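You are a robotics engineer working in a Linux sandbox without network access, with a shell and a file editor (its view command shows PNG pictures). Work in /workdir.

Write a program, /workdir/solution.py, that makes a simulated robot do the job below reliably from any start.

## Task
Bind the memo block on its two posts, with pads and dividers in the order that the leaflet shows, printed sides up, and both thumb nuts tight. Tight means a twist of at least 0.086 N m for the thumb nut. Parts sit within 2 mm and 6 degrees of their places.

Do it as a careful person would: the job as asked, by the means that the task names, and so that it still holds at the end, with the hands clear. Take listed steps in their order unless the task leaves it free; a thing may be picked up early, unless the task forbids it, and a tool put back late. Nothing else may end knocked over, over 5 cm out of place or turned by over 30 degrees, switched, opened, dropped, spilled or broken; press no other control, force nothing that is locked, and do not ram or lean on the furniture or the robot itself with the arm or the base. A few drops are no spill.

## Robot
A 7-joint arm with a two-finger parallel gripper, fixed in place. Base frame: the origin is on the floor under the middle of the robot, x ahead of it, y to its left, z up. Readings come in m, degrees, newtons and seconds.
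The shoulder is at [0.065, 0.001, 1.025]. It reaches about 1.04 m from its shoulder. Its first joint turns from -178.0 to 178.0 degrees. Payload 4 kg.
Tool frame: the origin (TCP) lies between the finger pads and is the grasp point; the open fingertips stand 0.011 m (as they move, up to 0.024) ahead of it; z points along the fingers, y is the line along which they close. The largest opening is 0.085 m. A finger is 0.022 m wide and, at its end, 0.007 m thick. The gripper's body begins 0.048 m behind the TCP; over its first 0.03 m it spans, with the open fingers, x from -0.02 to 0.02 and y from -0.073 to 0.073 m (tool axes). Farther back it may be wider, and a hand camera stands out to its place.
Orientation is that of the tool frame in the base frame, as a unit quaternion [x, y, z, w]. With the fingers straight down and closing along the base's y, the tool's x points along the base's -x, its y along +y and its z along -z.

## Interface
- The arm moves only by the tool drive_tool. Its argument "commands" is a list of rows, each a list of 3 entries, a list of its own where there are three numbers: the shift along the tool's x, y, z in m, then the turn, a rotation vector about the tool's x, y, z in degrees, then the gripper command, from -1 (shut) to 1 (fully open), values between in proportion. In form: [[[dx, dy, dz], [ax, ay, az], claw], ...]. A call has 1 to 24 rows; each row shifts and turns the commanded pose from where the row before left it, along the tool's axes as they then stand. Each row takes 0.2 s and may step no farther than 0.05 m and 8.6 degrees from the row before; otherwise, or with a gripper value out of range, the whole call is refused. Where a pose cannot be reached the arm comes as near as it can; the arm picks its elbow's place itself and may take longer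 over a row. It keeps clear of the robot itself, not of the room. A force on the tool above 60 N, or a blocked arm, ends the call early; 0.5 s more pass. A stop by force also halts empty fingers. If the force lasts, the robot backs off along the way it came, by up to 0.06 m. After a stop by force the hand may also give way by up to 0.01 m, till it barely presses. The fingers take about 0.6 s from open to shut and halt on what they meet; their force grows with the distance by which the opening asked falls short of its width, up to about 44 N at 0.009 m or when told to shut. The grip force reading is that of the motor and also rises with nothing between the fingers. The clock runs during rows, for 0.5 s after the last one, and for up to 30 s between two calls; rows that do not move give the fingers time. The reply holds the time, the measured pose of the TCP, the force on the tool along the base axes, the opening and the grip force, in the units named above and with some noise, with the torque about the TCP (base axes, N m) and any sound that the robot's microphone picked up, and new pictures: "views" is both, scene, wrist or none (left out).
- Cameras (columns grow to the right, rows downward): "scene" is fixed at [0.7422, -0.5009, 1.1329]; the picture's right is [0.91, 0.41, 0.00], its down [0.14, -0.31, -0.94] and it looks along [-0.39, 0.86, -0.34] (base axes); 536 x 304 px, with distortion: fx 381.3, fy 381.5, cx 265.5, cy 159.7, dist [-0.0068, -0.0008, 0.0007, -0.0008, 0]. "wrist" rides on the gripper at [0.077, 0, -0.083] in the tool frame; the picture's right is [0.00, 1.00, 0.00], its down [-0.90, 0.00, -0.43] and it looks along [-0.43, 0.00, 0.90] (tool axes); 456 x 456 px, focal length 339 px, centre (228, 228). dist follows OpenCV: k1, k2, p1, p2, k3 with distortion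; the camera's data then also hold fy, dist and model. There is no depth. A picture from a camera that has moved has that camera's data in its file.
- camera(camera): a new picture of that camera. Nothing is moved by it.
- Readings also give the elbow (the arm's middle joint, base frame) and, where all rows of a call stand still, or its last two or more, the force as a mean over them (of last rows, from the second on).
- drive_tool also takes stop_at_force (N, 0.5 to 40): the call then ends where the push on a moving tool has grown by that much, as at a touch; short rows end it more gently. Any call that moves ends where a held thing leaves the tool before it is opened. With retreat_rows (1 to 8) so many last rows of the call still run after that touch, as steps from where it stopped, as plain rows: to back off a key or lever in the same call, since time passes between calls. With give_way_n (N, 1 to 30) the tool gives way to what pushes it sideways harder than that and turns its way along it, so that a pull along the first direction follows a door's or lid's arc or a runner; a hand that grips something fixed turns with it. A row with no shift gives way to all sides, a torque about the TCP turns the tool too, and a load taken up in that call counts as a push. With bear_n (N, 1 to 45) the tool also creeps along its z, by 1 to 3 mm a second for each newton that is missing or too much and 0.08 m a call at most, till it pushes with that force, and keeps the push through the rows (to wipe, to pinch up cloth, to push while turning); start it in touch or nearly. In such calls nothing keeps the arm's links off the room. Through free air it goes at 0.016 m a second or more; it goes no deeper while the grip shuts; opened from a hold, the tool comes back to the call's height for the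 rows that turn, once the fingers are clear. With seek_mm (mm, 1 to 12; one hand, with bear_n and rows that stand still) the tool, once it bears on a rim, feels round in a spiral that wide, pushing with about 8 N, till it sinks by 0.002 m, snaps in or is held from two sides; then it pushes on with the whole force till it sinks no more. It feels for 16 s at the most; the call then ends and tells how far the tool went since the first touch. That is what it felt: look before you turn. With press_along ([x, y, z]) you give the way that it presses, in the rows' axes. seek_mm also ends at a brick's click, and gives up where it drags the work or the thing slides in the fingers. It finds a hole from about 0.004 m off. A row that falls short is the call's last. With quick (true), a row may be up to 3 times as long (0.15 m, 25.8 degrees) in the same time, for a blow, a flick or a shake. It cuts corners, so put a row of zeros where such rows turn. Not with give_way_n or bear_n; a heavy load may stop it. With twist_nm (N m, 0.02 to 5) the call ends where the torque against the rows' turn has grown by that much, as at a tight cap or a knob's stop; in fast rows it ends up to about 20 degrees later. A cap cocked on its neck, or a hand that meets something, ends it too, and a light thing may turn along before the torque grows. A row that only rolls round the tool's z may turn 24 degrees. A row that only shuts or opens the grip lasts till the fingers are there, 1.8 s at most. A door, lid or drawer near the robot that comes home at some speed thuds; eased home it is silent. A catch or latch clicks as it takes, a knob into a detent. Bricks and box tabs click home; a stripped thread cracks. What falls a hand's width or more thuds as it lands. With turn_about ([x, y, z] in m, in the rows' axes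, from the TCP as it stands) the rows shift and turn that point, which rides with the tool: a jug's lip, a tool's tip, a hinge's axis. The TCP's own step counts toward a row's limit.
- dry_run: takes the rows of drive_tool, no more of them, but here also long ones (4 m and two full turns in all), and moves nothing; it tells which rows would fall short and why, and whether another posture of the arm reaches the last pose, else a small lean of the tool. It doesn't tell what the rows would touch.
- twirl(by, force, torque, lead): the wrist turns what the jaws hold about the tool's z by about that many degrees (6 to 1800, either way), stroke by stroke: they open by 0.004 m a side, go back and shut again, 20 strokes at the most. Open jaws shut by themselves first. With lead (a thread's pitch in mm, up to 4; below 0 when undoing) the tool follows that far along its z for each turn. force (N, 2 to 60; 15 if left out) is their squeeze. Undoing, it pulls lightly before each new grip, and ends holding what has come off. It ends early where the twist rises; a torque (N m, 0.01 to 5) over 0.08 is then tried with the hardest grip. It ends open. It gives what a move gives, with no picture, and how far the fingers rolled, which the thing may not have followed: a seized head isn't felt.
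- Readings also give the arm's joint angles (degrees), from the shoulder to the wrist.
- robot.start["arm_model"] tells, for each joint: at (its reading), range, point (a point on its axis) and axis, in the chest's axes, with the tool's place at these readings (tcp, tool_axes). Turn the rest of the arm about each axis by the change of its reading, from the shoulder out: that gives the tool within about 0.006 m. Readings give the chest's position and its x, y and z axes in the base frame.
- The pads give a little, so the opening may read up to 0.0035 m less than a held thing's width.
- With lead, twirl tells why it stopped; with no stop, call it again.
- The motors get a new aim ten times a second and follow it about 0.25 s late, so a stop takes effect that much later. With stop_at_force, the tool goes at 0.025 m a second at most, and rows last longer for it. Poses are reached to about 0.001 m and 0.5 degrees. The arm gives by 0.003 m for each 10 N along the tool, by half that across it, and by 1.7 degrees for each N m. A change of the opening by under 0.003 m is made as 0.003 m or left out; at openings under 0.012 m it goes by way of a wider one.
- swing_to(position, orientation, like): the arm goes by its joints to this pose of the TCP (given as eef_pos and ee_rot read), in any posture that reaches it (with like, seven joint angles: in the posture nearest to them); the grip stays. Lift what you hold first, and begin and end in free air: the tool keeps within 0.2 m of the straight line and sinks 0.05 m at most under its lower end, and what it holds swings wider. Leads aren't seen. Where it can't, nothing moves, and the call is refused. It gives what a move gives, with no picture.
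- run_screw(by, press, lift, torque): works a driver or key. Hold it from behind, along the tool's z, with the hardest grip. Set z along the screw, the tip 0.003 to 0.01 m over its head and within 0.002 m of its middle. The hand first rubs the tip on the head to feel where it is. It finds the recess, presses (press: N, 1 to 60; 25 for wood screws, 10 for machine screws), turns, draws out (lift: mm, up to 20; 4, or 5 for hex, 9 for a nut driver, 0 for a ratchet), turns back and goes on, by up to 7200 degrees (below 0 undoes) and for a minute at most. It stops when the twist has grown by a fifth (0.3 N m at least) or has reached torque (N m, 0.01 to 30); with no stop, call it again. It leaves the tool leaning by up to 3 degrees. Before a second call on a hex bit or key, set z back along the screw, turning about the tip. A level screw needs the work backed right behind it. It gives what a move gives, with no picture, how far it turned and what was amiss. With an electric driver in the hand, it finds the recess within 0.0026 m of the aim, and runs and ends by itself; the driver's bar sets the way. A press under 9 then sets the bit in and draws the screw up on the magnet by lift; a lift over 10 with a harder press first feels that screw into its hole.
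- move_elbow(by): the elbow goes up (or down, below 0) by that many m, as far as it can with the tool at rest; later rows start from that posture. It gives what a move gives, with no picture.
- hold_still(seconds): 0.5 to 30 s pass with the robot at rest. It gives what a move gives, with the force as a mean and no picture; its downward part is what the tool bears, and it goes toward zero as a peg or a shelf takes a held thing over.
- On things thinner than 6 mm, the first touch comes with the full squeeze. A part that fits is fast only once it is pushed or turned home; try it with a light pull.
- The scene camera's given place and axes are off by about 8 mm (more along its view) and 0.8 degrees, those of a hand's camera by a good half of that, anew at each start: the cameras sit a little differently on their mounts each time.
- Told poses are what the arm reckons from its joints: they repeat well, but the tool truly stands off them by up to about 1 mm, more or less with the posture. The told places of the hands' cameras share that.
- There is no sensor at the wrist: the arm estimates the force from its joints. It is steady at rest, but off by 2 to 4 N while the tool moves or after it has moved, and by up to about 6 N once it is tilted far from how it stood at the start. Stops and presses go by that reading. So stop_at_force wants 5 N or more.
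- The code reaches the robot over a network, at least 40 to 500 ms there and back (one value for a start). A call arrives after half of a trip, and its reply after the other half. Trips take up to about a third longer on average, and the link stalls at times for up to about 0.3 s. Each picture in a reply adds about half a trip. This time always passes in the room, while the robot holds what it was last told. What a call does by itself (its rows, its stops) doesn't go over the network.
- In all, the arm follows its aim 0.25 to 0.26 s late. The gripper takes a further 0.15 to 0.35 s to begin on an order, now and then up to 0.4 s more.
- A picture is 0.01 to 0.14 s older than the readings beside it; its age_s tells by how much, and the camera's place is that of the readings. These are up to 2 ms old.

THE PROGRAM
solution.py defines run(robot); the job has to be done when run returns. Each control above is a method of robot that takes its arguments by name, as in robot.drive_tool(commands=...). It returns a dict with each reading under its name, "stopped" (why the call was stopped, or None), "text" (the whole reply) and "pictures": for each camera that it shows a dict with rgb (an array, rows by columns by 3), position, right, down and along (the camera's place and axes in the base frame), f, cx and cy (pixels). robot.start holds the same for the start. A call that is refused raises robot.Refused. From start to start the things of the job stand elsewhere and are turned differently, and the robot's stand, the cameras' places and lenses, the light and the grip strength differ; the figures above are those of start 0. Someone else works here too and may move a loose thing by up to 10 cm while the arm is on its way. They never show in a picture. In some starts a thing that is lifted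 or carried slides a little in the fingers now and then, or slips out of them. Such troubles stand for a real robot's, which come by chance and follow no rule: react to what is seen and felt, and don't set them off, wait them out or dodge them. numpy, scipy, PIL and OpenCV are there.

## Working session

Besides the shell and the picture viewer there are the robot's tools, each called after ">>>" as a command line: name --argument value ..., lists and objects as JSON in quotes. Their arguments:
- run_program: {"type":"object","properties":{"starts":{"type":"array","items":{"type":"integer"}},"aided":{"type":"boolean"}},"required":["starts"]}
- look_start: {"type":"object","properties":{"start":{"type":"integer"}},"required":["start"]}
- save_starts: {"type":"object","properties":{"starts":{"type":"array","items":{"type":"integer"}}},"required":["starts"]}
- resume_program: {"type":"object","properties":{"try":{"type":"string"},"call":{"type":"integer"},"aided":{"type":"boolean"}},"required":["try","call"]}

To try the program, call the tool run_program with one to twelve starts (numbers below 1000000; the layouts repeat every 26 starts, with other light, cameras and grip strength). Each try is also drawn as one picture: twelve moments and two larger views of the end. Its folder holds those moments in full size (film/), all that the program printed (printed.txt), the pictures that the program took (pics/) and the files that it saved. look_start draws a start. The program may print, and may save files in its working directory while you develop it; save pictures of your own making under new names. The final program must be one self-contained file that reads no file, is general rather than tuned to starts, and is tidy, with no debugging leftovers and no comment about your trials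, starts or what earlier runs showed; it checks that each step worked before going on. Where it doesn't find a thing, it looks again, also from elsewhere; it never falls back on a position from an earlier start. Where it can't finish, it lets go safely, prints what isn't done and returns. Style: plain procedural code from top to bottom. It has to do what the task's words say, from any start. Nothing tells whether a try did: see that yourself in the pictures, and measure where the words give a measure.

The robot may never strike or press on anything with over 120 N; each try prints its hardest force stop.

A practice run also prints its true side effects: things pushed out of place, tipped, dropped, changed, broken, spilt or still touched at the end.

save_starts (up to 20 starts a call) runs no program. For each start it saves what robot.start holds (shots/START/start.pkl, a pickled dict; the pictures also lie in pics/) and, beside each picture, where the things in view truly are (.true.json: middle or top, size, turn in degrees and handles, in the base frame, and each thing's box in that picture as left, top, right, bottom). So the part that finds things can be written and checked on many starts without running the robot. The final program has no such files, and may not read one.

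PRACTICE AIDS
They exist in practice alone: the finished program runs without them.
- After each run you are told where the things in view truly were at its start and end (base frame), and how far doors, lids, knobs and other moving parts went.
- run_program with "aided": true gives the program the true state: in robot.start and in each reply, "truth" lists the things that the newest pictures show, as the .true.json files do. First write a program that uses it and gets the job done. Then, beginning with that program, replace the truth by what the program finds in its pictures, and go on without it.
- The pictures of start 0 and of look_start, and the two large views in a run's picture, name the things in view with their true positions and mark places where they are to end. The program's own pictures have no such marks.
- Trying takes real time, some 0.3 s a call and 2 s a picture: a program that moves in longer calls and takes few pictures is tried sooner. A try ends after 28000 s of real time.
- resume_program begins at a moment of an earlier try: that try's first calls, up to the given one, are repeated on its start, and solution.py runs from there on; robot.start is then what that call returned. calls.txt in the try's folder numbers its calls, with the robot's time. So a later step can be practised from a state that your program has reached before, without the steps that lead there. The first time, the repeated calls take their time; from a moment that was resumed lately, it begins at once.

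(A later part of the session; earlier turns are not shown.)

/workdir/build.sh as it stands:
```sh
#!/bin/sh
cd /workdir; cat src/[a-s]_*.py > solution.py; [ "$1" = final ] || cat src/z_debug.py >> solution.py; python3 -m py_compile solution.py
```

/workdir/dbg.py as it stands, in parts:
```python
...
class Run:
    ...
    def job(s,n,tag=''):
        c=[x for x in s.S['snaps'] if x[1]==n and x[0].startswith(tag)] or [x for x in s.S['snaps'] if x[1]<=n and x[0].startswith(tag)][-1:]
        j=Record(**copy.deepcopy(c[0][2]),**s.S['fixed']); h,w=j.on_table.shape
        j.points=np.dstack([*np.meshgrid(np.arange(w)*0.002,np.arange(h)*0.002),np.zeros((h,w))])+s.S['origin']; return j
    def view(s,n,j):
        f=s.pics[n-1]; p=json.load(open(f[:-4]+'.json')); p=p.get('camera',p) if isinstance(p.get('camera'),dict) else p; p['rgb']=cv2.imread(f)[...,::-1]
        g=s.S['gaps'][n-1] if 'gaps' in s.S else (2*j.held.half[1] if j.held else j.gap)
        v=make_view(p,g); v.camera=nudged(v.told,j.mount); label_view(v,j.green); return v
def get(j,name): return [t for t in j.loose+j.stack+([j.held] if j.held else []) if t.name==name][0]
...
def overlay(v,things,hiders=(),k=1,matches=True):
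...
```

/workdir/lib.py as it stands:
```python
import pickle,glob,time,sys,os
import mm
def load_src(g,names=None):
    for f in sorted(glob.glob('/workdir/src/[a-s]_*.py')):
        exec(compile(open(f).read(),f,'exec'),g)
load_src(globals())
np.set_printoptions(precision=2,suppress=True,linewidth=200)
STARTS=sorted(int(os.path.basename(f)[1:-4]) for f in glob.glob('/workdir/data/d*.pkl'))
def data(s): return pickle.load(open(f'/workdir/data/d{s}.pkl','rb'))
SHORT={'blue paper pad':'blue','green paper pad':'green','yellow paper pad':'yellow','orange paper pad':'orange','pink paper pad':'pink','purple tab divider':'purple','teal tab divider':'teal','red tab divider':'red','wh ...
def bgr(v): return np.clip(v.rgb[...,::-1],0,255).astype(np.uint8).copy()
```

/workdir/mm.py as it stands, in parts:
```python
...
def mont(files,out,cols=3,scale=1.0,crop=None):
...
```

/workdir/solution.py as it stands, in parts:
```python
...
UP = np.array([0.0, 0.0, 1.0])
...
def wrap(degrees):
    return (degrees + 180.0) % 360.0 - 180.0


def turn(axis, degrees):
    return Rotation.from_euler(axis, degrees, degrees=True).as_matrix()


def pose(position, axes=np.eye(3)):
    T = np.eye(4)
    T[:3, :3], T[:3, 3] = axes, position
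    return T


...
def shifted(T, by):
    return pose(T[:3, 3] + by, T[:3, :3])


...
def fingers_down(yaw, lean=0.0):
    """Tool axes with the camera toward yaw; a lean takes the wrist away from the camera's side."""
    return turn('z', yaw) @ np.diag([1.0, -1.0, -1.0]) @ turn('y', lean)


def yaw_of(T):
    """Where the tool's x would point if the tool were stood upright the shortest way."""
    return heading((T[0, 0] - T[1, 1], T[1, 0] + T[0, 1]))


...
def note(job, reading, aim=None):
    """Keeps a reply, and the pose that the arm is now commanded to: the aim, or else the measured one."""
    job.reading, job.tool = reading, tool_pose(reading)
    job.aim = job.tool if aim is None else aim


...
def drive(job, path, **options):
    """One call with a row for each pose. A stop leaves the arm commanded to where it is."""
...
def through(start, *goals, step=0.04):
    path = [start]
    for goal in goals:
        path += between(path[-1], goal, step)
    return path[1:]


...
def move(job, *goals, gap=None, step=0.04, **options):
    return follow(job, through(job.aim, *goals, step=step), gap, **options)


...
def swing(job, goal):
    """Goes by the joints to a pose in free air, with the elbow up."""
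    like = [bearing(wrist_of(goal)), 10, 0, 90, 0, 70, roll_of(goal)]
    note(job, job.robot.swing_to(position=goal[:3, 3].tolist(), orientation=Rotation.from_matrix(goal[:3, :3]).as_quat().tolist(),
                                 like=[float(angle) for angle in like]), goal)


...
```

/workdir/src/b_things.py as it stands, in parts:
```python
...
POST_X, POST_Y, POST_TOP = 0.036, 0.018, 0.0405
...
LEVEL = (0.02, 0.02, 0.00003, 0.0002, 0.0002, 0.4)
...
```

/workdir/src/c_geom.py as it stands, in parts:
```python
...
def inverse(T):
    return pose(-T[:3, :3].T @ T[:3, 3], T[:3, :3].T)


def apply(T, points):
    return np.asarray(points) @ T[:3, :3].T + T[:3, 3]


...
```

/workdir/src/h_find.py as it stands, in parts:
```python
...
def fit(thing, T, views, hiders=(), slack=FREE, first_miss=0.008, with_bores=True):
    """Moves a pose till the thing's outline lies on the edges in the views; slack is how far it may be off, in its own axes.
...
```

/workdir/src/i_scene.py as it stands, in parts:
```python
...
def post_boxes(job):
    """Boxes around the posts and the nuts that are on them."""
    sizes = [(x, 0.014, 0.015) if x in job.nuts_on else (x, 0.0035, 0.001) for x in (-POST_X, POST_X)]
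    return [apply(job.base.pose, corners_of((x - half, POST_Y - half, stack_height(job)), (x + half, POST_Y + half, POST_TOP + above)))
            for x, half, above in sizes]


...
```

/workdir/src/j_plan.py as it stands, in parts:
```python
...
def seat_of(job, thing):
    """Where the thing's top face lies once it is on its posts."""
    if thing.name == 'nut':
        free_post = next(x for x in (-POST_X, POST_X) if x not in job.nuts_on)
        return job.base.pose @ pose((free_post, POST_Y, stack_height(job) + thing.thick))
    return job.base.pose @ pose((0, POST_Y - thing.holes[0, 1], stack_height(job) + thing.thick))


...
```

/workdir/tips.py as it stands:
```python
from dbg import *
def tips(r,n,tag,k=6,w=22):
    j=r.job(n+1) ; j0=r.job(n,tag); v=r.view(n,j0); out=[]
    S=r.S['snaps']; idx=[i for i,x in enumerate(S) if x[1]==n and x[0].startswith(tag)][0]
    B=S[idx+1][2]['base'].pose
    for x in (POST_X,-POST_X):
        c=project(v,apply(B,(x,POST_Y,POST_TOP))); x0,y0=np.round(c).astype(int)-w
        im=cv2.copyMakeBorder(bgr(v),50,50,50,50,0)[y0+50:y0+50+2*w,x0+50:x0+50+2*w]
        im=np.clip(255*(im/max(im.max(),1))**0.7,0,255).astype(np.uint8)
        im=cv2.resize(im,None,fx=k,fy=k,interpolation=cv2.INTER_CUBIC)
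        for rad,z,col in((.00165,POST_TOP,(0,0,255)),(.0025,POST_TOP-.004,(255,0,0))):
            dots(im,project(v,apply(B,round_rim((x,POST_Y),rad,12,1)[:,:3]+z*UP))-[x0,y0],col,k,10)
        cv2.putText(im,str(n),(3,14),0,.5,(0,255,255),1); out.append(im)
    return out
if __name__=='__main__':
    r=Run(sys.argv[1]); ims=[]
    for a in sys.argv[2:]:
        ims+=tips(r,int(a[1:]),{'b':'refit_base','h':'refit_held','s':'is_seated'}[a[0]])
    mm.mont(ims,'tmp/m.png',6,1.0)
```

View /workdir/runs/019_start107/film.png

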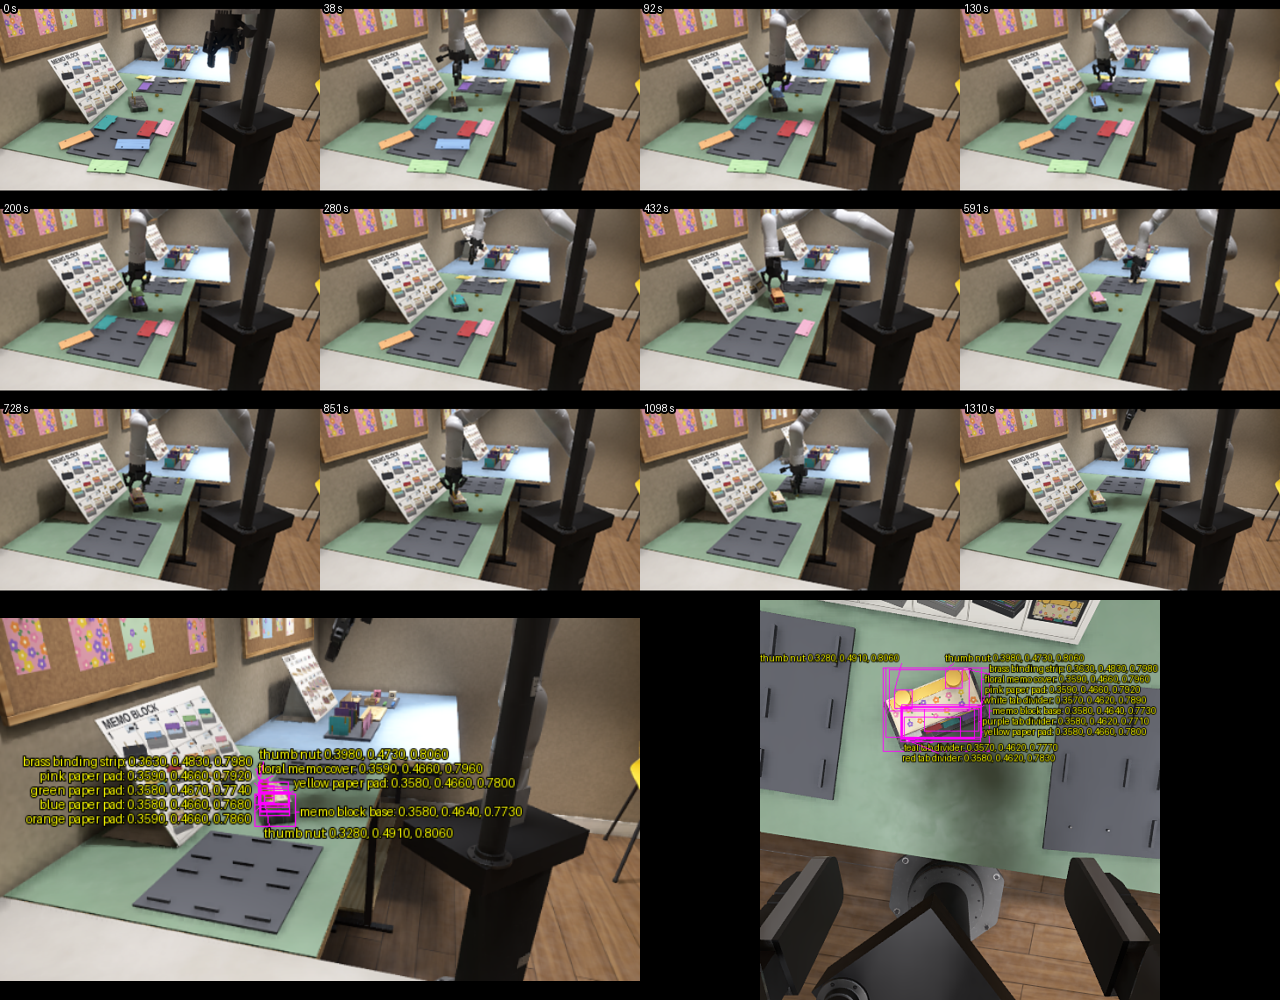

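```bash
cd /workdir; grep "is_seated \(cover\|strip\)" runs/019_start104/log.txt | cut -c1-150; cat > tmp/t.py <<'E'
from dbg import *
import tips
ims=[]
r=Run('start104')
for n,nm in((87,'cover'),(111,'cover'))+tuple((x[1]+1,'strip') for x in r.S['snaps'] if x[0]=='is_seated strip')[:1]:
    j=r.job(n-1,'is_seated'); v=r.view(n,j); p=get(j,nm); seat=seat_of(j,p)
    T,sh=fit(p,seat,[v],post_boxes(j),LEVEL,.004,with_bores=False); print(n,sh,(T-seat)[:3,3]*1000)
    ims.append(overlay(v,[(p,T)],post_boxes(j),k=2)[120:700,170:750])
mm.mont(ims,'tmp/a.png',3,0.9)
r=Run('start107'); ims=[]
for a in 'b13 h14 h15 b59 h60 h61'.split(): ims+=tips.tips(r,int(a[1:]),{'b':'refit_base','h':'refit_held'}[a[0]],k=6)
mm.mont(ims,'tmp/b.png',6,1); mm.mont([cv2.imread('tmp/a.png'),cv2.imread('tmp/b.png')],'tmp/m.png',1,1)
E
python3 - < tmp/t.py
```

```text
  610 v87   is_seated cover -> [False 6.78m] off [-1.73  2.63  6.78 -0.89  1.9  -5.34] base (392.7 420.2 766.2 y116.9 t0.0)
  666 v94   is_seated cover -> [False 9.77m] off [-1.79  4.07  9.77 -1.09  2.6  -5.46] base (392.4 420.2 766.2 y117.1 t0.0)
  800 v111  is_seated cover -> [False 3.99m] off [-2.05  1.85  3.99 -1.89  1.67 -1.76] base (393.5 420.5 766.2 y117.7 t0.0)
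  859 v118  is_seated cover -> [True 0.61m] off [ 1.13 -0.46 -0.89 -0.17 -1.15  0.61] base (392.5 420.4 766.2 y116.8 t0.0)
  910 v125  is_seated strip -> [False 45.42m] off [ 0.45 -1.25 10.38  7.38 -7.94 45.42] base (392.6 420.4 766.2 y118.1 t0.0)
87 1.0 [-0.05 -1.2  -0.  ]
111 1.0 [-0.44  0.29 -0.  ]
125 0.9620253164556962 [-0.45  0.15 -0.  ]
```

View /workdir/tmp/m.png

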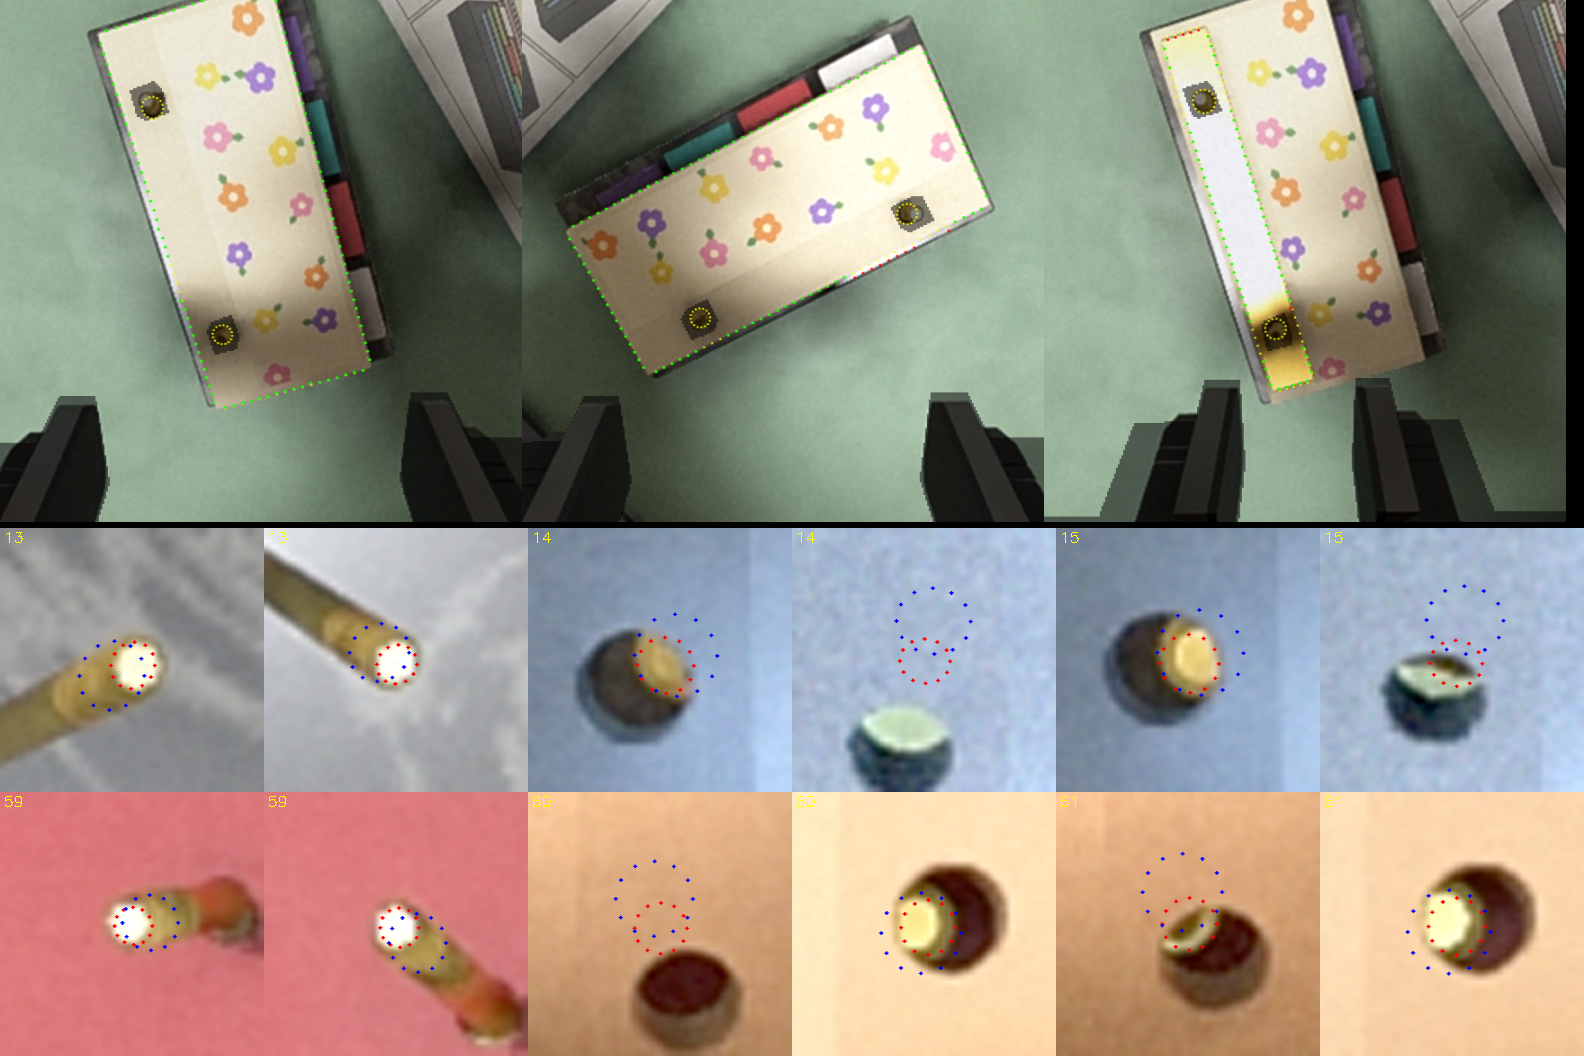

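```bash
cd /workdir; cat > tmp/t.py <<'E'
from dbg import *
for nm in('start107','start104'):
  r=Run(nm); S=r.S['snaps']
  for i,(tag,n,_) in enumerate(S):
    if not tag.startswith('refit_held') or n>100: continue
    j=r.job(n,'refit_held'); j.grip=S[i+1][2]['grip']; v=r.view(n,j); p=j.held; T=v.tool@j.grip
    d=apply(inverse(j.base.pose),apply(T,p.holes))-[(-POST_X,POST_Y,POST_TOP+p.thick),(POST_X,POST_Y,POST_TOP+p.thick)]
    if abs(d[:,:2]).max()>.004 or nm=='start104' and n>45: continue
    d2=apply(inverse(j.base.pose),apply(j.tool@j.grip,p.holes))-[(-POST_X,POST_Y,POST_TOP+p.thick),(POST_X,POST_Y,POST_TOP+p.thick)]
    # holes alone
    q=copy.copy(p); q.rim=p.bores[np.argmax(apply(j.grip,p.holes)[:,0])*16:][:16]; q.bores=q.rim
    H,sh=fit(q,T,[v],None,(.02,.02,1e-6,1e-6,1e-6,1e-6),.001)
    print(nm[-3:],n,p.name,d.ravel()*1000,'eef',d2.mean(0)*1000,'hole shift',(inverse(T)@H)[:2,3]*1000,'rollx %.1f'%np.degrees((inverse(j.base.pose)@T)[2,1]))
E
python3 - < tmp/t.py
```

```text
107 14 blue [0.03 0.44 3.98 0.03 0.56 4.12] eef [-0.01  0.07  3.81] hole shift [ 0.02 -0.19] rollx -0.0
107 15 blue [ 0.18  0.97 -1.08  0.18  1.1  -0.89] eef [ 0.15  0.66 -0.85] hole shift [-0.02 -0.08] rollx 0.0
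107 17 blue [-0.72 -0.33  4.79 -0.72 -0.24  4.41] eef [-0.85 -0.53  4.67] hole shift [-0.04 -0.01] rollx 0.1
107 18 blue [-0.36 -0.34 -4.26 -0.36 -0.25 -4.68] eef [-0.61 -0.67 -4.53] hole shift [ 0.02 -0.06] rollx 0.1
107 24 purple [-0.34  0.11  3.66 -0.34  0.26  3.78] eef [-0.27  0.14  3.78] hole shift [0.08 0.02] rollx -0.1
107 25 purple [ 0.49  0.04 -5.12  0.49  0.19 -5.01] eef [ 0.05 -0.29 -4.92] hole shift [-0.4  -0.29] rollx -0.1
107 31 green [-0.03 -0.18  3.6  -0.04  0.08  4.06] eef [-0.18 -0.48  3.86] hole shift [0.04 0.08] rollx 0.1
107 32 green [-0.1  -0.25 -5.83 -0.1   0.03 -5.35] eef [-0.26 -0.19 -5.54] hole shift [0.14 0.02] rollx 0.1
107 38 teal [-0.69 -0.21  2.96 -0.73  0.36  0.56] eef [-1.06 -0.08  1.8 ] hole shift [-0.17 -0.03] rollx 0.0
107 39 teal [-0.57  0.17  3.99 -0.57  0.2   3.6 ] eef [-0.81 -0.36  3.86] hole shift [0.02 0.13] rollx 0.1
107 40 teal [-0.67  0.33 -4.32 -0.67  0.37 -4.74] eef [-0.91  0.03 -4.54] hole shift [-0.2 -0.1] rollx 0.1
107 46 yellow [ 0.28 -0.24  4.67  0.28 -0.53  4.68] eef [-0.07 -0.7   4.56] hole shift [ 0.09 -0.01] rollx 0.0
107 47 yellow [ 0.25 -0.08 -4.74  0.25 -0.36 -4.73] eef [-0.08 -0.19 -4.64] hole shift [ 0.14 -0.14] rollx 0.0
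107 53 red [0.4  0.43 4.77 0.4  0.7  4.82] eef [0.05 0.41 4.59] hole shift [0.   0.34] rollx 0.2
107 54 red [ 0.07  0.04 -4.63  0.07  0.31 -4.59] eef [-0.24 -0.07 -4.51] hole shift [-0.15 -0.34] rollx 0.2
107 60 orange [0.25 0.52 4.01 0.25 0.83 3.92] eef [-0.06  0.25  4.43] hole shift [-0.1  -0.05] rollx -0.1
107 61 orange [-0.08  0.97 -0.45 -0.08  1.21 -0.23] eef [-0.13  0.83 -0.38] hole shift [-0.07 -0.  ] rollx 0.2
107 63 orange [0.33 0.22 3.45 0.33 0.23 3.66] eef [ 0.13 -0.13  3.82] hole shift [-0.07 -0.18] rollx 0.2
107 64 orange [ 0.72  0.24 -1.02  0.72  0.22 -1.01] eef [ 0.52 -0.33 -1.03] hole shift [-0.04 -0.1 ] rollx 0.2
107 66 orange [-0.31  0.34  4.32 -0.31  0.34  4.34] eef [-0.29 -0.19  4.21] hole shift [-0.03 -0.02] rollx 0.3
107 67 orange [-0.27 -0.02 -5.39 -0.27 -0.05 -5.39] eef [-0.24 -0.38 -5.29] hole shift [-0.03 -0.25] rollx 0.3
107 73 white [-0.25  0.09  3.8  -0.25  0.52  3.52] eef [-0.29 -0.2   3.87] hole shift [0.05 0.02] rollx 0.0
107 74 white [-0.22  0.28 -4.39 -0.22  0.71 -4.69] eef [-0.17  0.13 -4.63] hole shift [ 0.16 -0.19] rollx 0.0
107 82 pink [-0.12  0.15  3.67 -0.12  0.29  3.76] eef [-0.19 -0.13  3.96] hole shift [-0.03  0.02] rollx -0.2
107 83 pink [ 0.53  0.35 -4.9   0.53  0.48 -4.83] eef [ 0.44  0.22 -4.94] hole shift [ 0.01 -0.11] rollx -0.2
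107 89 cover [0.22 0.08 3.77 0.22 0.07 3.49] eef [0.17 0.08 3.73] hole shift [0.12 0.09] rollx 0.1
107 90 cover [ 0.34  0.47 -4.55  0.34  0.44 -4.82] eef [ 0.4   0.44 -4.47] hole shift [ 0.11 -0.05] rollx 0.1
107 92 cover [0.35 0.6  3.77 0.35 0.26 3.89] eef [0.06 0.19 3.96] hole shift [0.1  0.09] rollx -0.3
107 93 cover [ 0.28  0.31 -5.08  0.28 -0.01 -4.98] eef [ 0.2   0.02 -5.24] hole shift [-0.08 -0.16] rollx -0.3
107 95 cover [ 0.23 -0.42  4.35  0.23 -0.06  3.93] eef [ 0.12 -0.17  4.04] hole shift [0.12 0.12] rollx -0.1
107 96 cover [ 0.82 -0.02 -4.34  0.82  0.36 -4.76] eef [ 0.92 -0.08 -4.96] hole shift [ 0.15 -0.03] rollx -0.1
104 14 blue [-1.11 -0.1   3.68 -1.11 -0.2   4.05] eef [-0.82 -0.23  3.87] hole shift [ 0.01 -0.03] rollx -0.2
104 15 blue [-0.69 -0.1  -5.39 -0.69 -0.19 -5.04] eef [-0.33 -0.16 -5.23] hole shift [ 0.06 -0.  ] rollx -0.2
104 21 purple [-0.4   0.29  4.5  -0.4   0.39  4.34] eef [-0.14  0.15  4.52] hole shift [ 0.14 -0.07] rollx 0.4
104 22 purple [-0.33  0.19 -5.39 -0.33  0.31 -5.56] eef [-0.18  0.06 -5.28] hole shift [ 0.2  -0.36] rollx 0.4
104 28 green [-0.78 -0.53  4.29 -0.78 -0.53  4.07] eef [-0.68 -0.44  4.11] hole shift [0.05 0.18] rollx -0.2
104 29 green [-0.12 -0.15 -4.4  -0.12 -0.16 -4.6 ] eef [ 0.04 -0.14 -4.59] hole shift [ 0.01 -0.05] rollx -0.1
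104 40 teal [-0.24 -0.08  4.66 -0.24  0.1   4.53] eef [-0.09 -0.07  4.51] hole shift [-0.15 -0.12] rollx 0.1
104 41 teal [-0.22 -0.33 -4.64 -0.22 -0.15 -4.76] eef [ 0.01 -0.31 -4.75] hole shift [-0.22  0.02] rollx 0.1
```

```bash
cd /workdir; cat src/[a-j]_*.py > solution.py; cat >> solution.py <<'E'

def run(robot):
    np.set_printoptions(precision=2,suppress=True,linewidth=200)
    job=Record(robot=robot,gap=0.05); note(job,robot.start)
    rng=np.random.default_rng(1); out=[]
    for k,(roll,lean) in enumerate(((80,14),(-130,14),(-80,14),(125,22),(0,0),(20,14))):
        G=pose((0.38,0.44,0.88),fingers_down(54+roll,lean))
        swing(job,shifted(G,(0.05,-0.05,0.06)))
        for mode in (0,1,2):
            move(job,shifted(G,(0.06*rng.normal(),0.06*rng.normal(),0.06)))
            aim=G; res=[]
            def err(T=G): 
                e=(job.tool-T)[:3,3]*1000; return '%5.2f %5.2f %5.2f y%5.2f'%(*e,wrap(yaw_of(job.tool)-yaw_of(T)))
            for it in range(3):
                off=pose(aim[:3,3]+(0.004,-0.004,0.010),turn('z',1.5)@aim[:3,:3])
                if mode==0: path=[off,off,shifted(aim,0.005*UP),shifted(aim,0.0025*UP),aim,aim,aim]
                if mode==1: path=[shifted(aim,0.008*UP),shifted(aim,0.008*UP),shifted(aim,0.004*UP),aim,aim,aim]
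                if mode==2: path=[aim,aim,aim,aim]
                if it==0: move(job,shifted(aim,0.01*UP))
                drive(job,path); res.append(err())
                if it<2: aim=pose(aim[:3,3]+(G-job.tool)[:3,3],G[:3,:3]@job.tool[:3,:3].T@aim[:3,:3])
            drive(job,[job.aim]*4); res.append(err())
            drive(job,through(job.aim,shifted(job.aim,-0.003*UP),step=0.004),stop_at_force=10); res.append(err(shifted(G,-0.003*UP)))
            out.append('%d m%d '%(roll,mode)+' | '.join(res))
    open('log.txt','w').write('\n'.join(out))
E
echo ok
```

```text
ok
```

>>> run_program --starts '[107]'

```text
start 107: the program ran to its end; ended at 241 s after 133 calls; force stops 0; side effects: none; picture: runs/020_start107/film.png
truly, at the start (base frame, m): memo block base middle [0.359, 0.461, 0.773], turned -15.0 degrees; blue paper pad middle [0.051, 0.624, 0.753], turned 57.0 degrees; purple tab divider middle [0.564, 0.312, 0.754], turned -41.0 degrees; green paper pad middle [-0.011, 0.737, 0.746], turned 55.0 degrees; teal tab divider middle [0.253, 0.653, 0.754], turned -46.0 degrees; yellow paper pad middle [0.72, 0.248, 0.753], turned 17.0 degrees; red tab divider middle [0.122, 0.524, 0.754], turned -46.0 degrees; orange paper pad middle [0.184, 0.792, 0.75], turned -87.0 degrees; white tab divider middle [0.677, 0.214, 0.754], turned -41.0 degrees; pink paper pad middle [0.105, 0.457, 0.746], turned 132.0 degrees; floral memo cover middle [0.546, 0.093, 0.756], turned 72.0 degrees; thumb nut middle [0.419, 0.317, 0.746], turned -107.0 degrees; thumb nut middle [0.253, 0.392, 0.746], turned 178.0 degrees
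truly, at the end (base frame, m): memo block base middle [0.359, 0.461, 0.773], turned -15.0 degrees; blue paper pad middle [0.051, 0.624, 0.753], turned 57.0 degrees; purple tab divider middle [0.564, 0.312, 0.754], turned -41.0 degrees; green paper pad middle [-0.011, 0.737, 0.746], turned 55.0 degrees; teal tab divider middle [0.253, 0.653, 0.754], turned -46.0 degrees; yellow paper pad middle [0.72, 0.248, 0.753], turned 17.0 degrees; red tab divider middle [0.122, 0.524, 0.754], turned -46.0 degrees; orange paper pad middle [0.184, 0.792, 0.75], turned -87.0 degrees; white tab divider middle [0.677, 0.214, 0.754], turned -41.0 degrees; pink paper pad middle [0.105, 0.457, 0.746], turned 132.0 degrees; floral memo cover middle [0.546, 0.093, 0.756], turned 72.0 degrees; thumb nut middle [0.419, 0.317, 0.746], turned -107.0 degrees; thumb nut middle [0.253, 0.392, 0.746], turned 178.0 degrees; memo block leaflet middle [0.509, 0.635, 0.873], turned -45.0 degrees; cover board middle [0.563, 0.196, 0.746], turned -41.0 degrees; pad board middle [0.138, 0.645, 0.746], turned -46.0 degrees
```

```bash
cd /workdir; sort -k2,2 -s $(ls -d runs/*107 | tail -1)/log.txt; ./build.sh
```

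```text
80 m0  0.00  0.20 -0.40 y-0.15 |  0.50 -0.20  0.40 y 0.36 | -0.40 -0.20  0.20 y-0.26 | -0.40 -0.20  0.30 y-0.26 | -0.40 -0.10  0.30 y-0.26
-130 m0  0.40  0.30  0.20 y-0.00 | -0.40 -0.10 -0.60 y 0.16 |  0.30  0.10  0.50 y-0.26 |  0.30  0.20  0.60 y-0.26 |  0.30  0.30  0.30 y-0.26
-80 m0 -0.40  0.40 -0.20 y 0.28 |  0.20  0.30 -0.20 y-0.31 | -0.10 -0.20  0.20 y 0.03 |  0.00 -0.20  0.30 y 0.03 |  0.10 -0.40  0.40 y 0.03
125 m0  0.10  0.30  0.60 y 0.18 | -0.10  0.60  0.10 y 0.07 | -0.10 -0.10  0.00 y 0.07 |  0.00 -0.10  0.20 y 0.07 | -0.90 -0.80 -0.80 y 0.07
0 m0 -0.40  0.10  0.70 y 0.00 |  0.30  0.10 -0.50 y 0.00 | -0.50 -0.50  0.00 y 0.10 | -0.50 -0.50  0.00 y 0.10 | -0.30 -0.60 -0.20 y 0.10
20 m0 -0.30  0.00  0.20 y-0.05 | -0.80  0.10 -0.20 y 0.02 |  0.50  0.00  0.40 y 0.04 |  0.50  0.10  0.60 y 0.04 |  0.70  0.30  1.00 y 0.04
80 m1  0.00 -0.10  0.00 y-0.26 |  0.40  0.10  0.10 y 0.21 | -0.20 -0.20  0.10 y 0.21 | -0.10 -0.10  0.20 y 0.25 |  0.00  0.00 -0.10 y 0.21
-130 m1  0.50  0.00 -0.20 y 0.16 | -0.70  0.90  0.00 y 0.16 |  0.10 -0.60 -0.40 y-0.33 |  0.10 -0.50 -0.30 y-0.33 |  0.50 -0.20 -0.10 y-0.33
-80 m1 -0.70  0.40  0.10 y 0.14 |  0.50 -0.10 -0.10 y 0.03 | -0.50  1.00  0.00 y 0.03 | -0.40  1.00  0.10 y 0.03 | -0.50  0.90 -0.10 y 0.03
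125 m1  0.00  0.80 -0.50 y-0.05 | -0.10 -0.30  0.10 y-0.05 |  0.10  0.20 -0.10 y-0.05 |  0.20  0.20  0.00 y-0.05 |  0.20  0.20  1.10 y-0.05
0 m1 -0.60 -0.20  0.40 y 0.10 |  0.50 -0.20 -0.40 y 0.10 | -0.70 -0.10  0.10 y 0.10 | -0.60 -0.10  0.20 y 0.10 | -0.80  0.20 -0.10 y 0.10
20 m1 -0.60  0.20 -0.20 y 0.04 |  0.50 -0.10  0.10 y 0.04 |  0.00  0.20 -0.20 y 0.11 |  0.00  0.20 -0.20 y 0.11 | -0.30 -0.70 -0.20 y 0.11
80 m2  0.10  0.20  0.10 y 0.21 |  0.10  0.10  0.00 y-0.31 |  0.40 -0.50 -0.30 y 0.21 |  0.40 -0.50 -0.20 y 0.21 |  0.30 -0.40 -0.40 y 0.21
-130 m2 -0.10  0.60  0.00 y-0.33 |  0.70  0.10  0.10 y 0.32 | -0.40  0.00  0.10 y 0.32 | -0.40 -0.10  0.00 y 0.32 | -0.50 -0.10 -0.30 y 0.32
-80 m2 -0.40  0.80 -0.20 y 0.03 |  0.00 -0.30  0.00 y 0.03 |  0.70  0.50 -0.10 y 0.14 |  0.70  0.50  0.00 y 0.03 |  0.00  0.10 -0.20 y 0.03
125 m2  0.40 -0.50  0.20 y-0.05 | -0.30  0.20  0.30 y-0.05 |  0.10 -0.30 -0.90 y 0.18 |  0.10 -0.30 -1.00 y 0.18 |  0.20 -0.20 -0.60 y 0.18
0 m2 -0.60 -0.20  0.40 y 0.10 | -0.50 -0.10  0.50 y 0.10 |  0.70  0.20 -0.50 y 0.10 |  0.70  0.20 -0.50 y 0.10 |  0.50 -0.50 -1.20 y 0.10
20 m2 -0.40 -0.10 -0.10 y-0.05 | -0.40 -0.10  0.00 y-0.05 |  1.00  0.20 -0.20 y-0.05 |  1.00  0.30 -0.10 y-0.05 |  0.90  0.20 -0.20 y-0.05
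```

```bash
cd /workdir && wc -l src/*.py && cat src/a_head.py src/b_things.py src/c_geom.py src/d_arm.py
```

```text
   30 src/a_head.py
   37 src/b_things.py
   90 src/c_geom.py
  100 src/d_arm.py
   71 src/e_cam.py
   68 src/f_shapes.py
   48 src/g_see.py
  134 src/h_find.py
  220 src/i_scene.py
  225 src/j_plan.py
  382 src/k_steps.py
   41 src/t_collect.py
   15 src/t_creep.py
   61 src/t_mech.py
   15 src/t_mech2.py
   24 src/t_mech3.py
   31 src/t_mech4.py
   37 src/t_mech5.py
   68 src/z_debug.py
 1697 total
"""Binds the memo block: stacks its parts on the two posts and tightens both thumb nuts."""
from types import SimpleNamespace as Record

import cv2
import numpy as np
from scipy.optimize import least_squares, linear_sum_assignment
from scipy.spatial.transform import Rotation

MM = 0.001
UP = np.array([0.0, 0.0, 1.0])
TABLE_Z = 0.74

# The arm and its hand, in the tool's axes where they belong to the tool.
SHOULDER = np.array([0.06, 0.0, 1.025])
UPPER_ARM, FOREARM, WRIST_TO_TCP = 0.4208, 0.3143, 0.3095
WRIST_RANGE = (0.285, 0.722)
MAX_ROLL, MIN_BEND = 160.0, 7.0
FULL_GAP = 0.085
TIP_BY_GAP = np.array([[0, 12, 25, 42, 51, 55, 68, 85], [23.9, 24.0, 23.7, 22.2, 20.8, 20.1, 16.8, 10.8]]) * MM
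CAMERA_AT = np.array([0.077, 0.0, -0.0833])
CAMERA_AXES = Rotation.from_euler('xyz', [-25.48, 0, 90], degrees=True).as_matrix()


# How things are handled.
OPEN_BY = 0.01
SQUEEZE_BY = 0.0065
HOVER = 0.004
NUT_ROLL = 0.0
NUT_TWIST = 0.125
THREAD_LEAD = 0.8

# Colours from shade to full light, as log(red / green), log(blue / green) and log(green), less those of the table.
COLOURS = {
    'table': [(0.07, -0.13, -1.5), (0.02, -0.04, -0.6), (0.0, 0.0, -0.1), (0.0, 0.0, 0.3)],
    'grey': [(0.22, 0.1, -2.2), (0.17, 0.17, -1.1), (0.15, 0.19, -0.6), (0.15, 0.2, -0.2)],
    'white': [(0.22, 0.07, -0.5), (0.18, 0.12, 0.1), (0.17, 0.15, 0.4), (0.17, 0.15, 0.7)],
    'wood': [(0.45, -0.08, -1.9), (0.42, -0.05, -1.2), (0.38, -0.02, -0.8), (0.33, 0.02, -0.55)],
    'blue': [(0.06, 0.25, -1.3), (0.0, 0.31, -0.8), (-0.04, 0.35, -0.1), (-0.04, 0.31, 0.45)],
    'green': [(0.03, -0.29, -1.2), (-0.01, -0.21, -0.6), (-0.04, -0.15, 0.0), (-0.03, -0.11, 0.5)],
    'yellow': [(0.38, -0.63, -1.1), (0.33, -0.54, -0.5), (0.24, -0.41, 0.2), (0.16, -0.24, 0.5)],
    'orange': [(0.63, -0.4, -1.3), (0.54, -0.3, -0.6), (0.4, -0.21, 0.1), (0.24, -0.13, 0.4)],
    'pink': [(0.6, 0.16, -1.3), (0.54, 0.23, -0.6), (0.43, 0.27, 0.1), (0.3, 0.26, 0.35)],
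    'purple': [(0.55, 0.6, -1.8), (0.49, 0.63, -1.2), (0.43, 0.67, -0.6), (0.41, 0.65, 0.0)],
    'teal': [(-0.5, 0.0, -1.5), (-0.53, 0.05, -0.9), (-0.59, 0.14, -0.1), (-0.55, 0.14, 0.3)],
    'red': [(1.28, 0.02, -2.4), (1.2, 0.05, -1.8), (1.06, 0.15, -1.2), (0.99, 0.18, -0.4)],
    'cream': [(0.33, -0.1, -1.0), (0.28, -0.06, -0.4), (0.22, 0.02, 0.1), (0.17, 0.07, 0.55)],
    'brass': [(0.45, -0.8, -1.9), (0.42, -0.72, -0.9), (0.34, -0.55, 0.05), (0.17, -0.1, 0.5)],
}
LABELS = list(COLOURS) + ['glare']
BRASSY = ('brass', 'yellow', 'glare')
PALE = ('white', 'cream', 'wood', 'grey', 'glare')
PADS = ('blue', 'green', 'yellow', 'orange', 'pink')
TAB_MIDDLES = {'white': -0.042, 'red': -0.014, 'teal': 0.014, 'purple': 0.042}
POST_X, POST_Y, POST_TOP = 0.036, 0.018, 0.0405
HOLE_Y = 0.017
BASE_HEIGHT, BOARD_HEIGHT, RAIL_HEIGHT = 0.026, 0.006, 0.007
RAILS = [(x, y) for x in (-0.123, -0.027, 0.027, 0.123) for y in (-0.092, 0.0, 0.092)]
PINS = [(-0.105, -0.092), (-0.045, -0.092), (0.045, 0.092), (0.105, 0.092)]
SHEET_COLOURS = [LABELS.index(c) for c in (*PADS, *TAB_MIDDLES, 'cream', 'brass')]

# How far a fit may move a thing, along and about its own axes.
FREE = (0.02, 0.02, 0.02, 0.4, 0.4, 0.4)
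NEARLY_LEVEL = (0.02, 0.02, 0.0005, 0.006, 0.006, 0.4)
LEVEL = (0.02, 0.02, 0.00003, 0.0002, 0.0002, 0.4)
UPRIGHT = (0.02, 0.02, 0.02, 0.0002, 0.0002, 0.0002)
IN_FINGERS = (0.02, 0.001, 0.02, 0.002, 0.4, 0.01)
FIXED = (1e-7,) * 6

# ---------------------------------------------------------------- geometry

def unit(v):
    return v / np.maximum(np.linalg.norm(v, axis=-1, keepdims=True), 1e-12)


def wrap(degrees):
    return (degrees + 180.0) % 360.0 - 180.0


def turn(axis, degrees):
    return Rotation.from_euler(axis, degrees, degrees=True).as_matrix()


def pose(position, axes=np.eye(3)):
    T = np.eye(4)
    T[:3, :3], T[:3, 3] = axes, position
    return T


def inverse(T):
    return pose(-T[:3, :3].T @ T[:3, 3], T[:3, :3].T)


def apply(T, points):
    return np.asarray(points) @ T[:3, :3].T + T[:3, 3]


def shifted(T, by):
    return pose(T[:3, 3] + by, T[:3, :3])


def nudged(T, step):
    """The pose moved by a shift and a rotation vector, both in its own axes."""
    return T @ pose(step[:3], Rotation.from_rotvec(step[3:]).as_matrix())


def heading(v):
    return np.degrees(np.arctan2(v[1], v[0]))


def toward(degrees):
    return np.array([np.cos(np.radians(degrees)), np.sin(np.radians(degrees)), 0.0])


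def bearing(point):
    return heading(point - SHOULDER)


def angle_between(a, b):
    return np.degrees(np.arccos(np.clip(unit(a) @ unit(b), -1, 1)))


def fingers_down(yaw, lean=0.0):
    """Tool axes with the camera toward yaw; a lean takes the wrist away from the camera's side."""
    return turn('z', yaw) @ np.diag([1.0, -1.0, -1.0]) @ turn('y', lean)


def yaw_of(T):
    """Where the tool's x would point if the tool were stood upright the shortest way."""
    return heading((T[0, 0] - T[1, 1], T[1, 0] + T[0, 1]))


def wrist_of(T):
    return T[:3, 3] - WRIST_TO_TCP * T[:3, 2]


def roll_of(T):
    """How far the camera is turned from pointing away from the robot: about the last joint's angle."""
    return wrap(yaw_of(T) - bearing(wrist_of(T)))


def bend_of(T):
    """How far the hand points below the line of the forearm, with the elbow up. Near zero the wrist flips."""
    arm = wrist_of(T) - SHOULDER
    span = np.linalg.norm(arm)
    forearm = np.arcsin(arm[2] / span) - np.arccos(np.clip((FOREARM ** 2 + span ** 2 - UPPER_ARM ** 2) / (2 * FOREARM * span), -1, 1))
    return np.degrees(forearm - np.arctan2(T[2, 2], T[:3, 2] @ toward(heading(arm))))


def reachable(T, leeway=0.0):
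    span = np.linalg.norm(wrist_of(T) - SHOULDER)
    return (WRIST_RANGE[0] - leeway < span < WRIST_RANGE[1] + leeway and abs(roll_of(T)) < MAX_ROLL + 500 * leeway
            and bend_of(T) > MIN_BEND - 500 * leeway)


def tip_ahead(gap):
    return np.interp(gap, *TIP_BY_GAP)



# ---------------------------------------------------------------- moving the arm

def tool_pose(reading):
    return pose(reading['eef_pos'], Rotation.from_quat(reading['ee_rot']).as_matrix())


def note(job, reading, aim=None):
    """Keeps a reply, and the pose that the arm is now commanded to: the aim, or else the measured one."""
    job.reading, job.tool = reading, tool_pose(reading)
    job.aim = job.tool if aim is None else aim


def off_aim(job):
    off = inverse(job.aim) @ job.tool
    return max(np.linalg.norm(off[:3, 3]), 0.1 * Rotation.from_matrix(off[:3, :3]).magnitude())


def drive(job, path, **options):
    """One call with a row for each pose. A stop leaves the arm commanded to where it is."""
    rows, claw = [], float(np.clip(2 * job.gap / FULL_GAP - 1, -1, 1))
    for before, T in zip([job.aim, *path], path):
        step = inverse(before) @ T
        rows.append([step[:3, 3].tolist(), Rotation.from_matrix(step[:3, :3]).as_rotvec(degrees=True).tolist(), claw])
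    reading = job.robot.drive_tool(commands=rows, **{'views': 'none', **options})
    note(job, reading, None if reading['stopped'] else path[-1])
    return not reading['stopped']


def between(A, B, step=0.04):
    """Poses along the straight line from A to B. The tool keeps its lean and turns the way that its last joint allows."""
    yaw, end_yaw = yaw_of(A), yaw_of(B)
    swing = roll_of(B) - roll_of(A) + wrap(bearing(wrist_of(B)) - bearing(wrist_of(A)))
    lean = turn('z', -yaw) @ A[:3, :3]
    change = Rotation.from_matrix(turn('z', -end_yaw) @ B[:3, :3] @ lean.T).as_rotvec()
    rotation = abs(swing) + np.degrees(np.linalg.norm(change))
    count = int(max(1, np.ceil(np.linalg.norm(B[:3, 3] - A[:3, 3]) / step), np.ceil(rotation / 8.0)))
    return [pose(A[:3, 3] + k * (B[:3, 3] - A[:3, 3]), turn('z', yaw + k * swing) @ Rotation.from_rotvec(k * change).as_matrix() @ lean)
            for k in np.arange(1, count + 1) / count]


def through(start, *goals, step=0.04):
    path = [start]
    for goal in goals:
        path += between(path[-1], goal, step)
    return path[1:]


def follow(job, path, gap=None, **options):
    """Drives through the poses. Tells whether the arm got to the last one unhindered."""
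    job.gap = job.gap if gap is None else gap
    for first in range(0, len(path), 24):
        if not drive(job, path[first:first + 24], **options):
            return False
        if off_aim(job) > 2 * MM and not drive(job, [job.aim] * 2):
            return False
        if off_aim(job) > 5 * MM:
            job.aim = job.tool
            return False
    return True


def move(job, *goals, gap=None, step=0.04, **options):
    return follow(job, through(job.aim, *goals, step=step), gap, **options)


def set_gap(job, gap):
    follow(job, [job.aim] * 3, gap)


def feel_toward(job, goal, force=6.0):
    """Goes slowly to the goal, or till the hand touches something. Tells how far short it has stopped."""
    line = unit(goal[:3, 3] - job.aim[:3, 3])
    move(job, goal, step=0.004, stop_at_force=force)
    return line @ (goal[:3, 3] - job.tool[:3, 3])


def settle_at(job, goal, tolerance=0.3 * MM):
    """Moves to the goal and makes up for what the joints' friction leaves over."""
    move(job, goal, step=0.02)
    for _ in range(3):
        drive(job, [job.aim])
        miss = inverse(job.tool) @ goal
        turned = Rotation.from_matrix(miss[:3, :3]).magnitude()
        if not tolerance < max(np.linalg.norm(miss[:3, 3]), 0.06 * turned) < 5 * MM:
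            break
        move(job, nudged(job.aim, 0.8 * np.r_[miss[:3, 3], Rotation.from_matrix(miss[:3, :3]).as_rotvec()]))


def swing(job, goal):
    """Goes by the joints to a pose in free air, with the elbow up."""
    like = [bearing(wrist_of(goal)), 10, 0, 90, 0, 70, roll_of(goal)]
    note(job, job.robot.swing_to(position=goal[:3, 3].tolist(), orientation=Rotation.from_matrix(goal[:3, :3]).as_quat().tolist(),
                                 like=[float(angle) for angle in like]), goal)


def holding(job):
    """Whether the fingers are still shut on the thing that was picked up."""
    return job.held is not None and abs(job.reading['finger_gap'] - 2 * job.held.half[1]) < 4 * MM and job.reading['grip_force'] > 4
```

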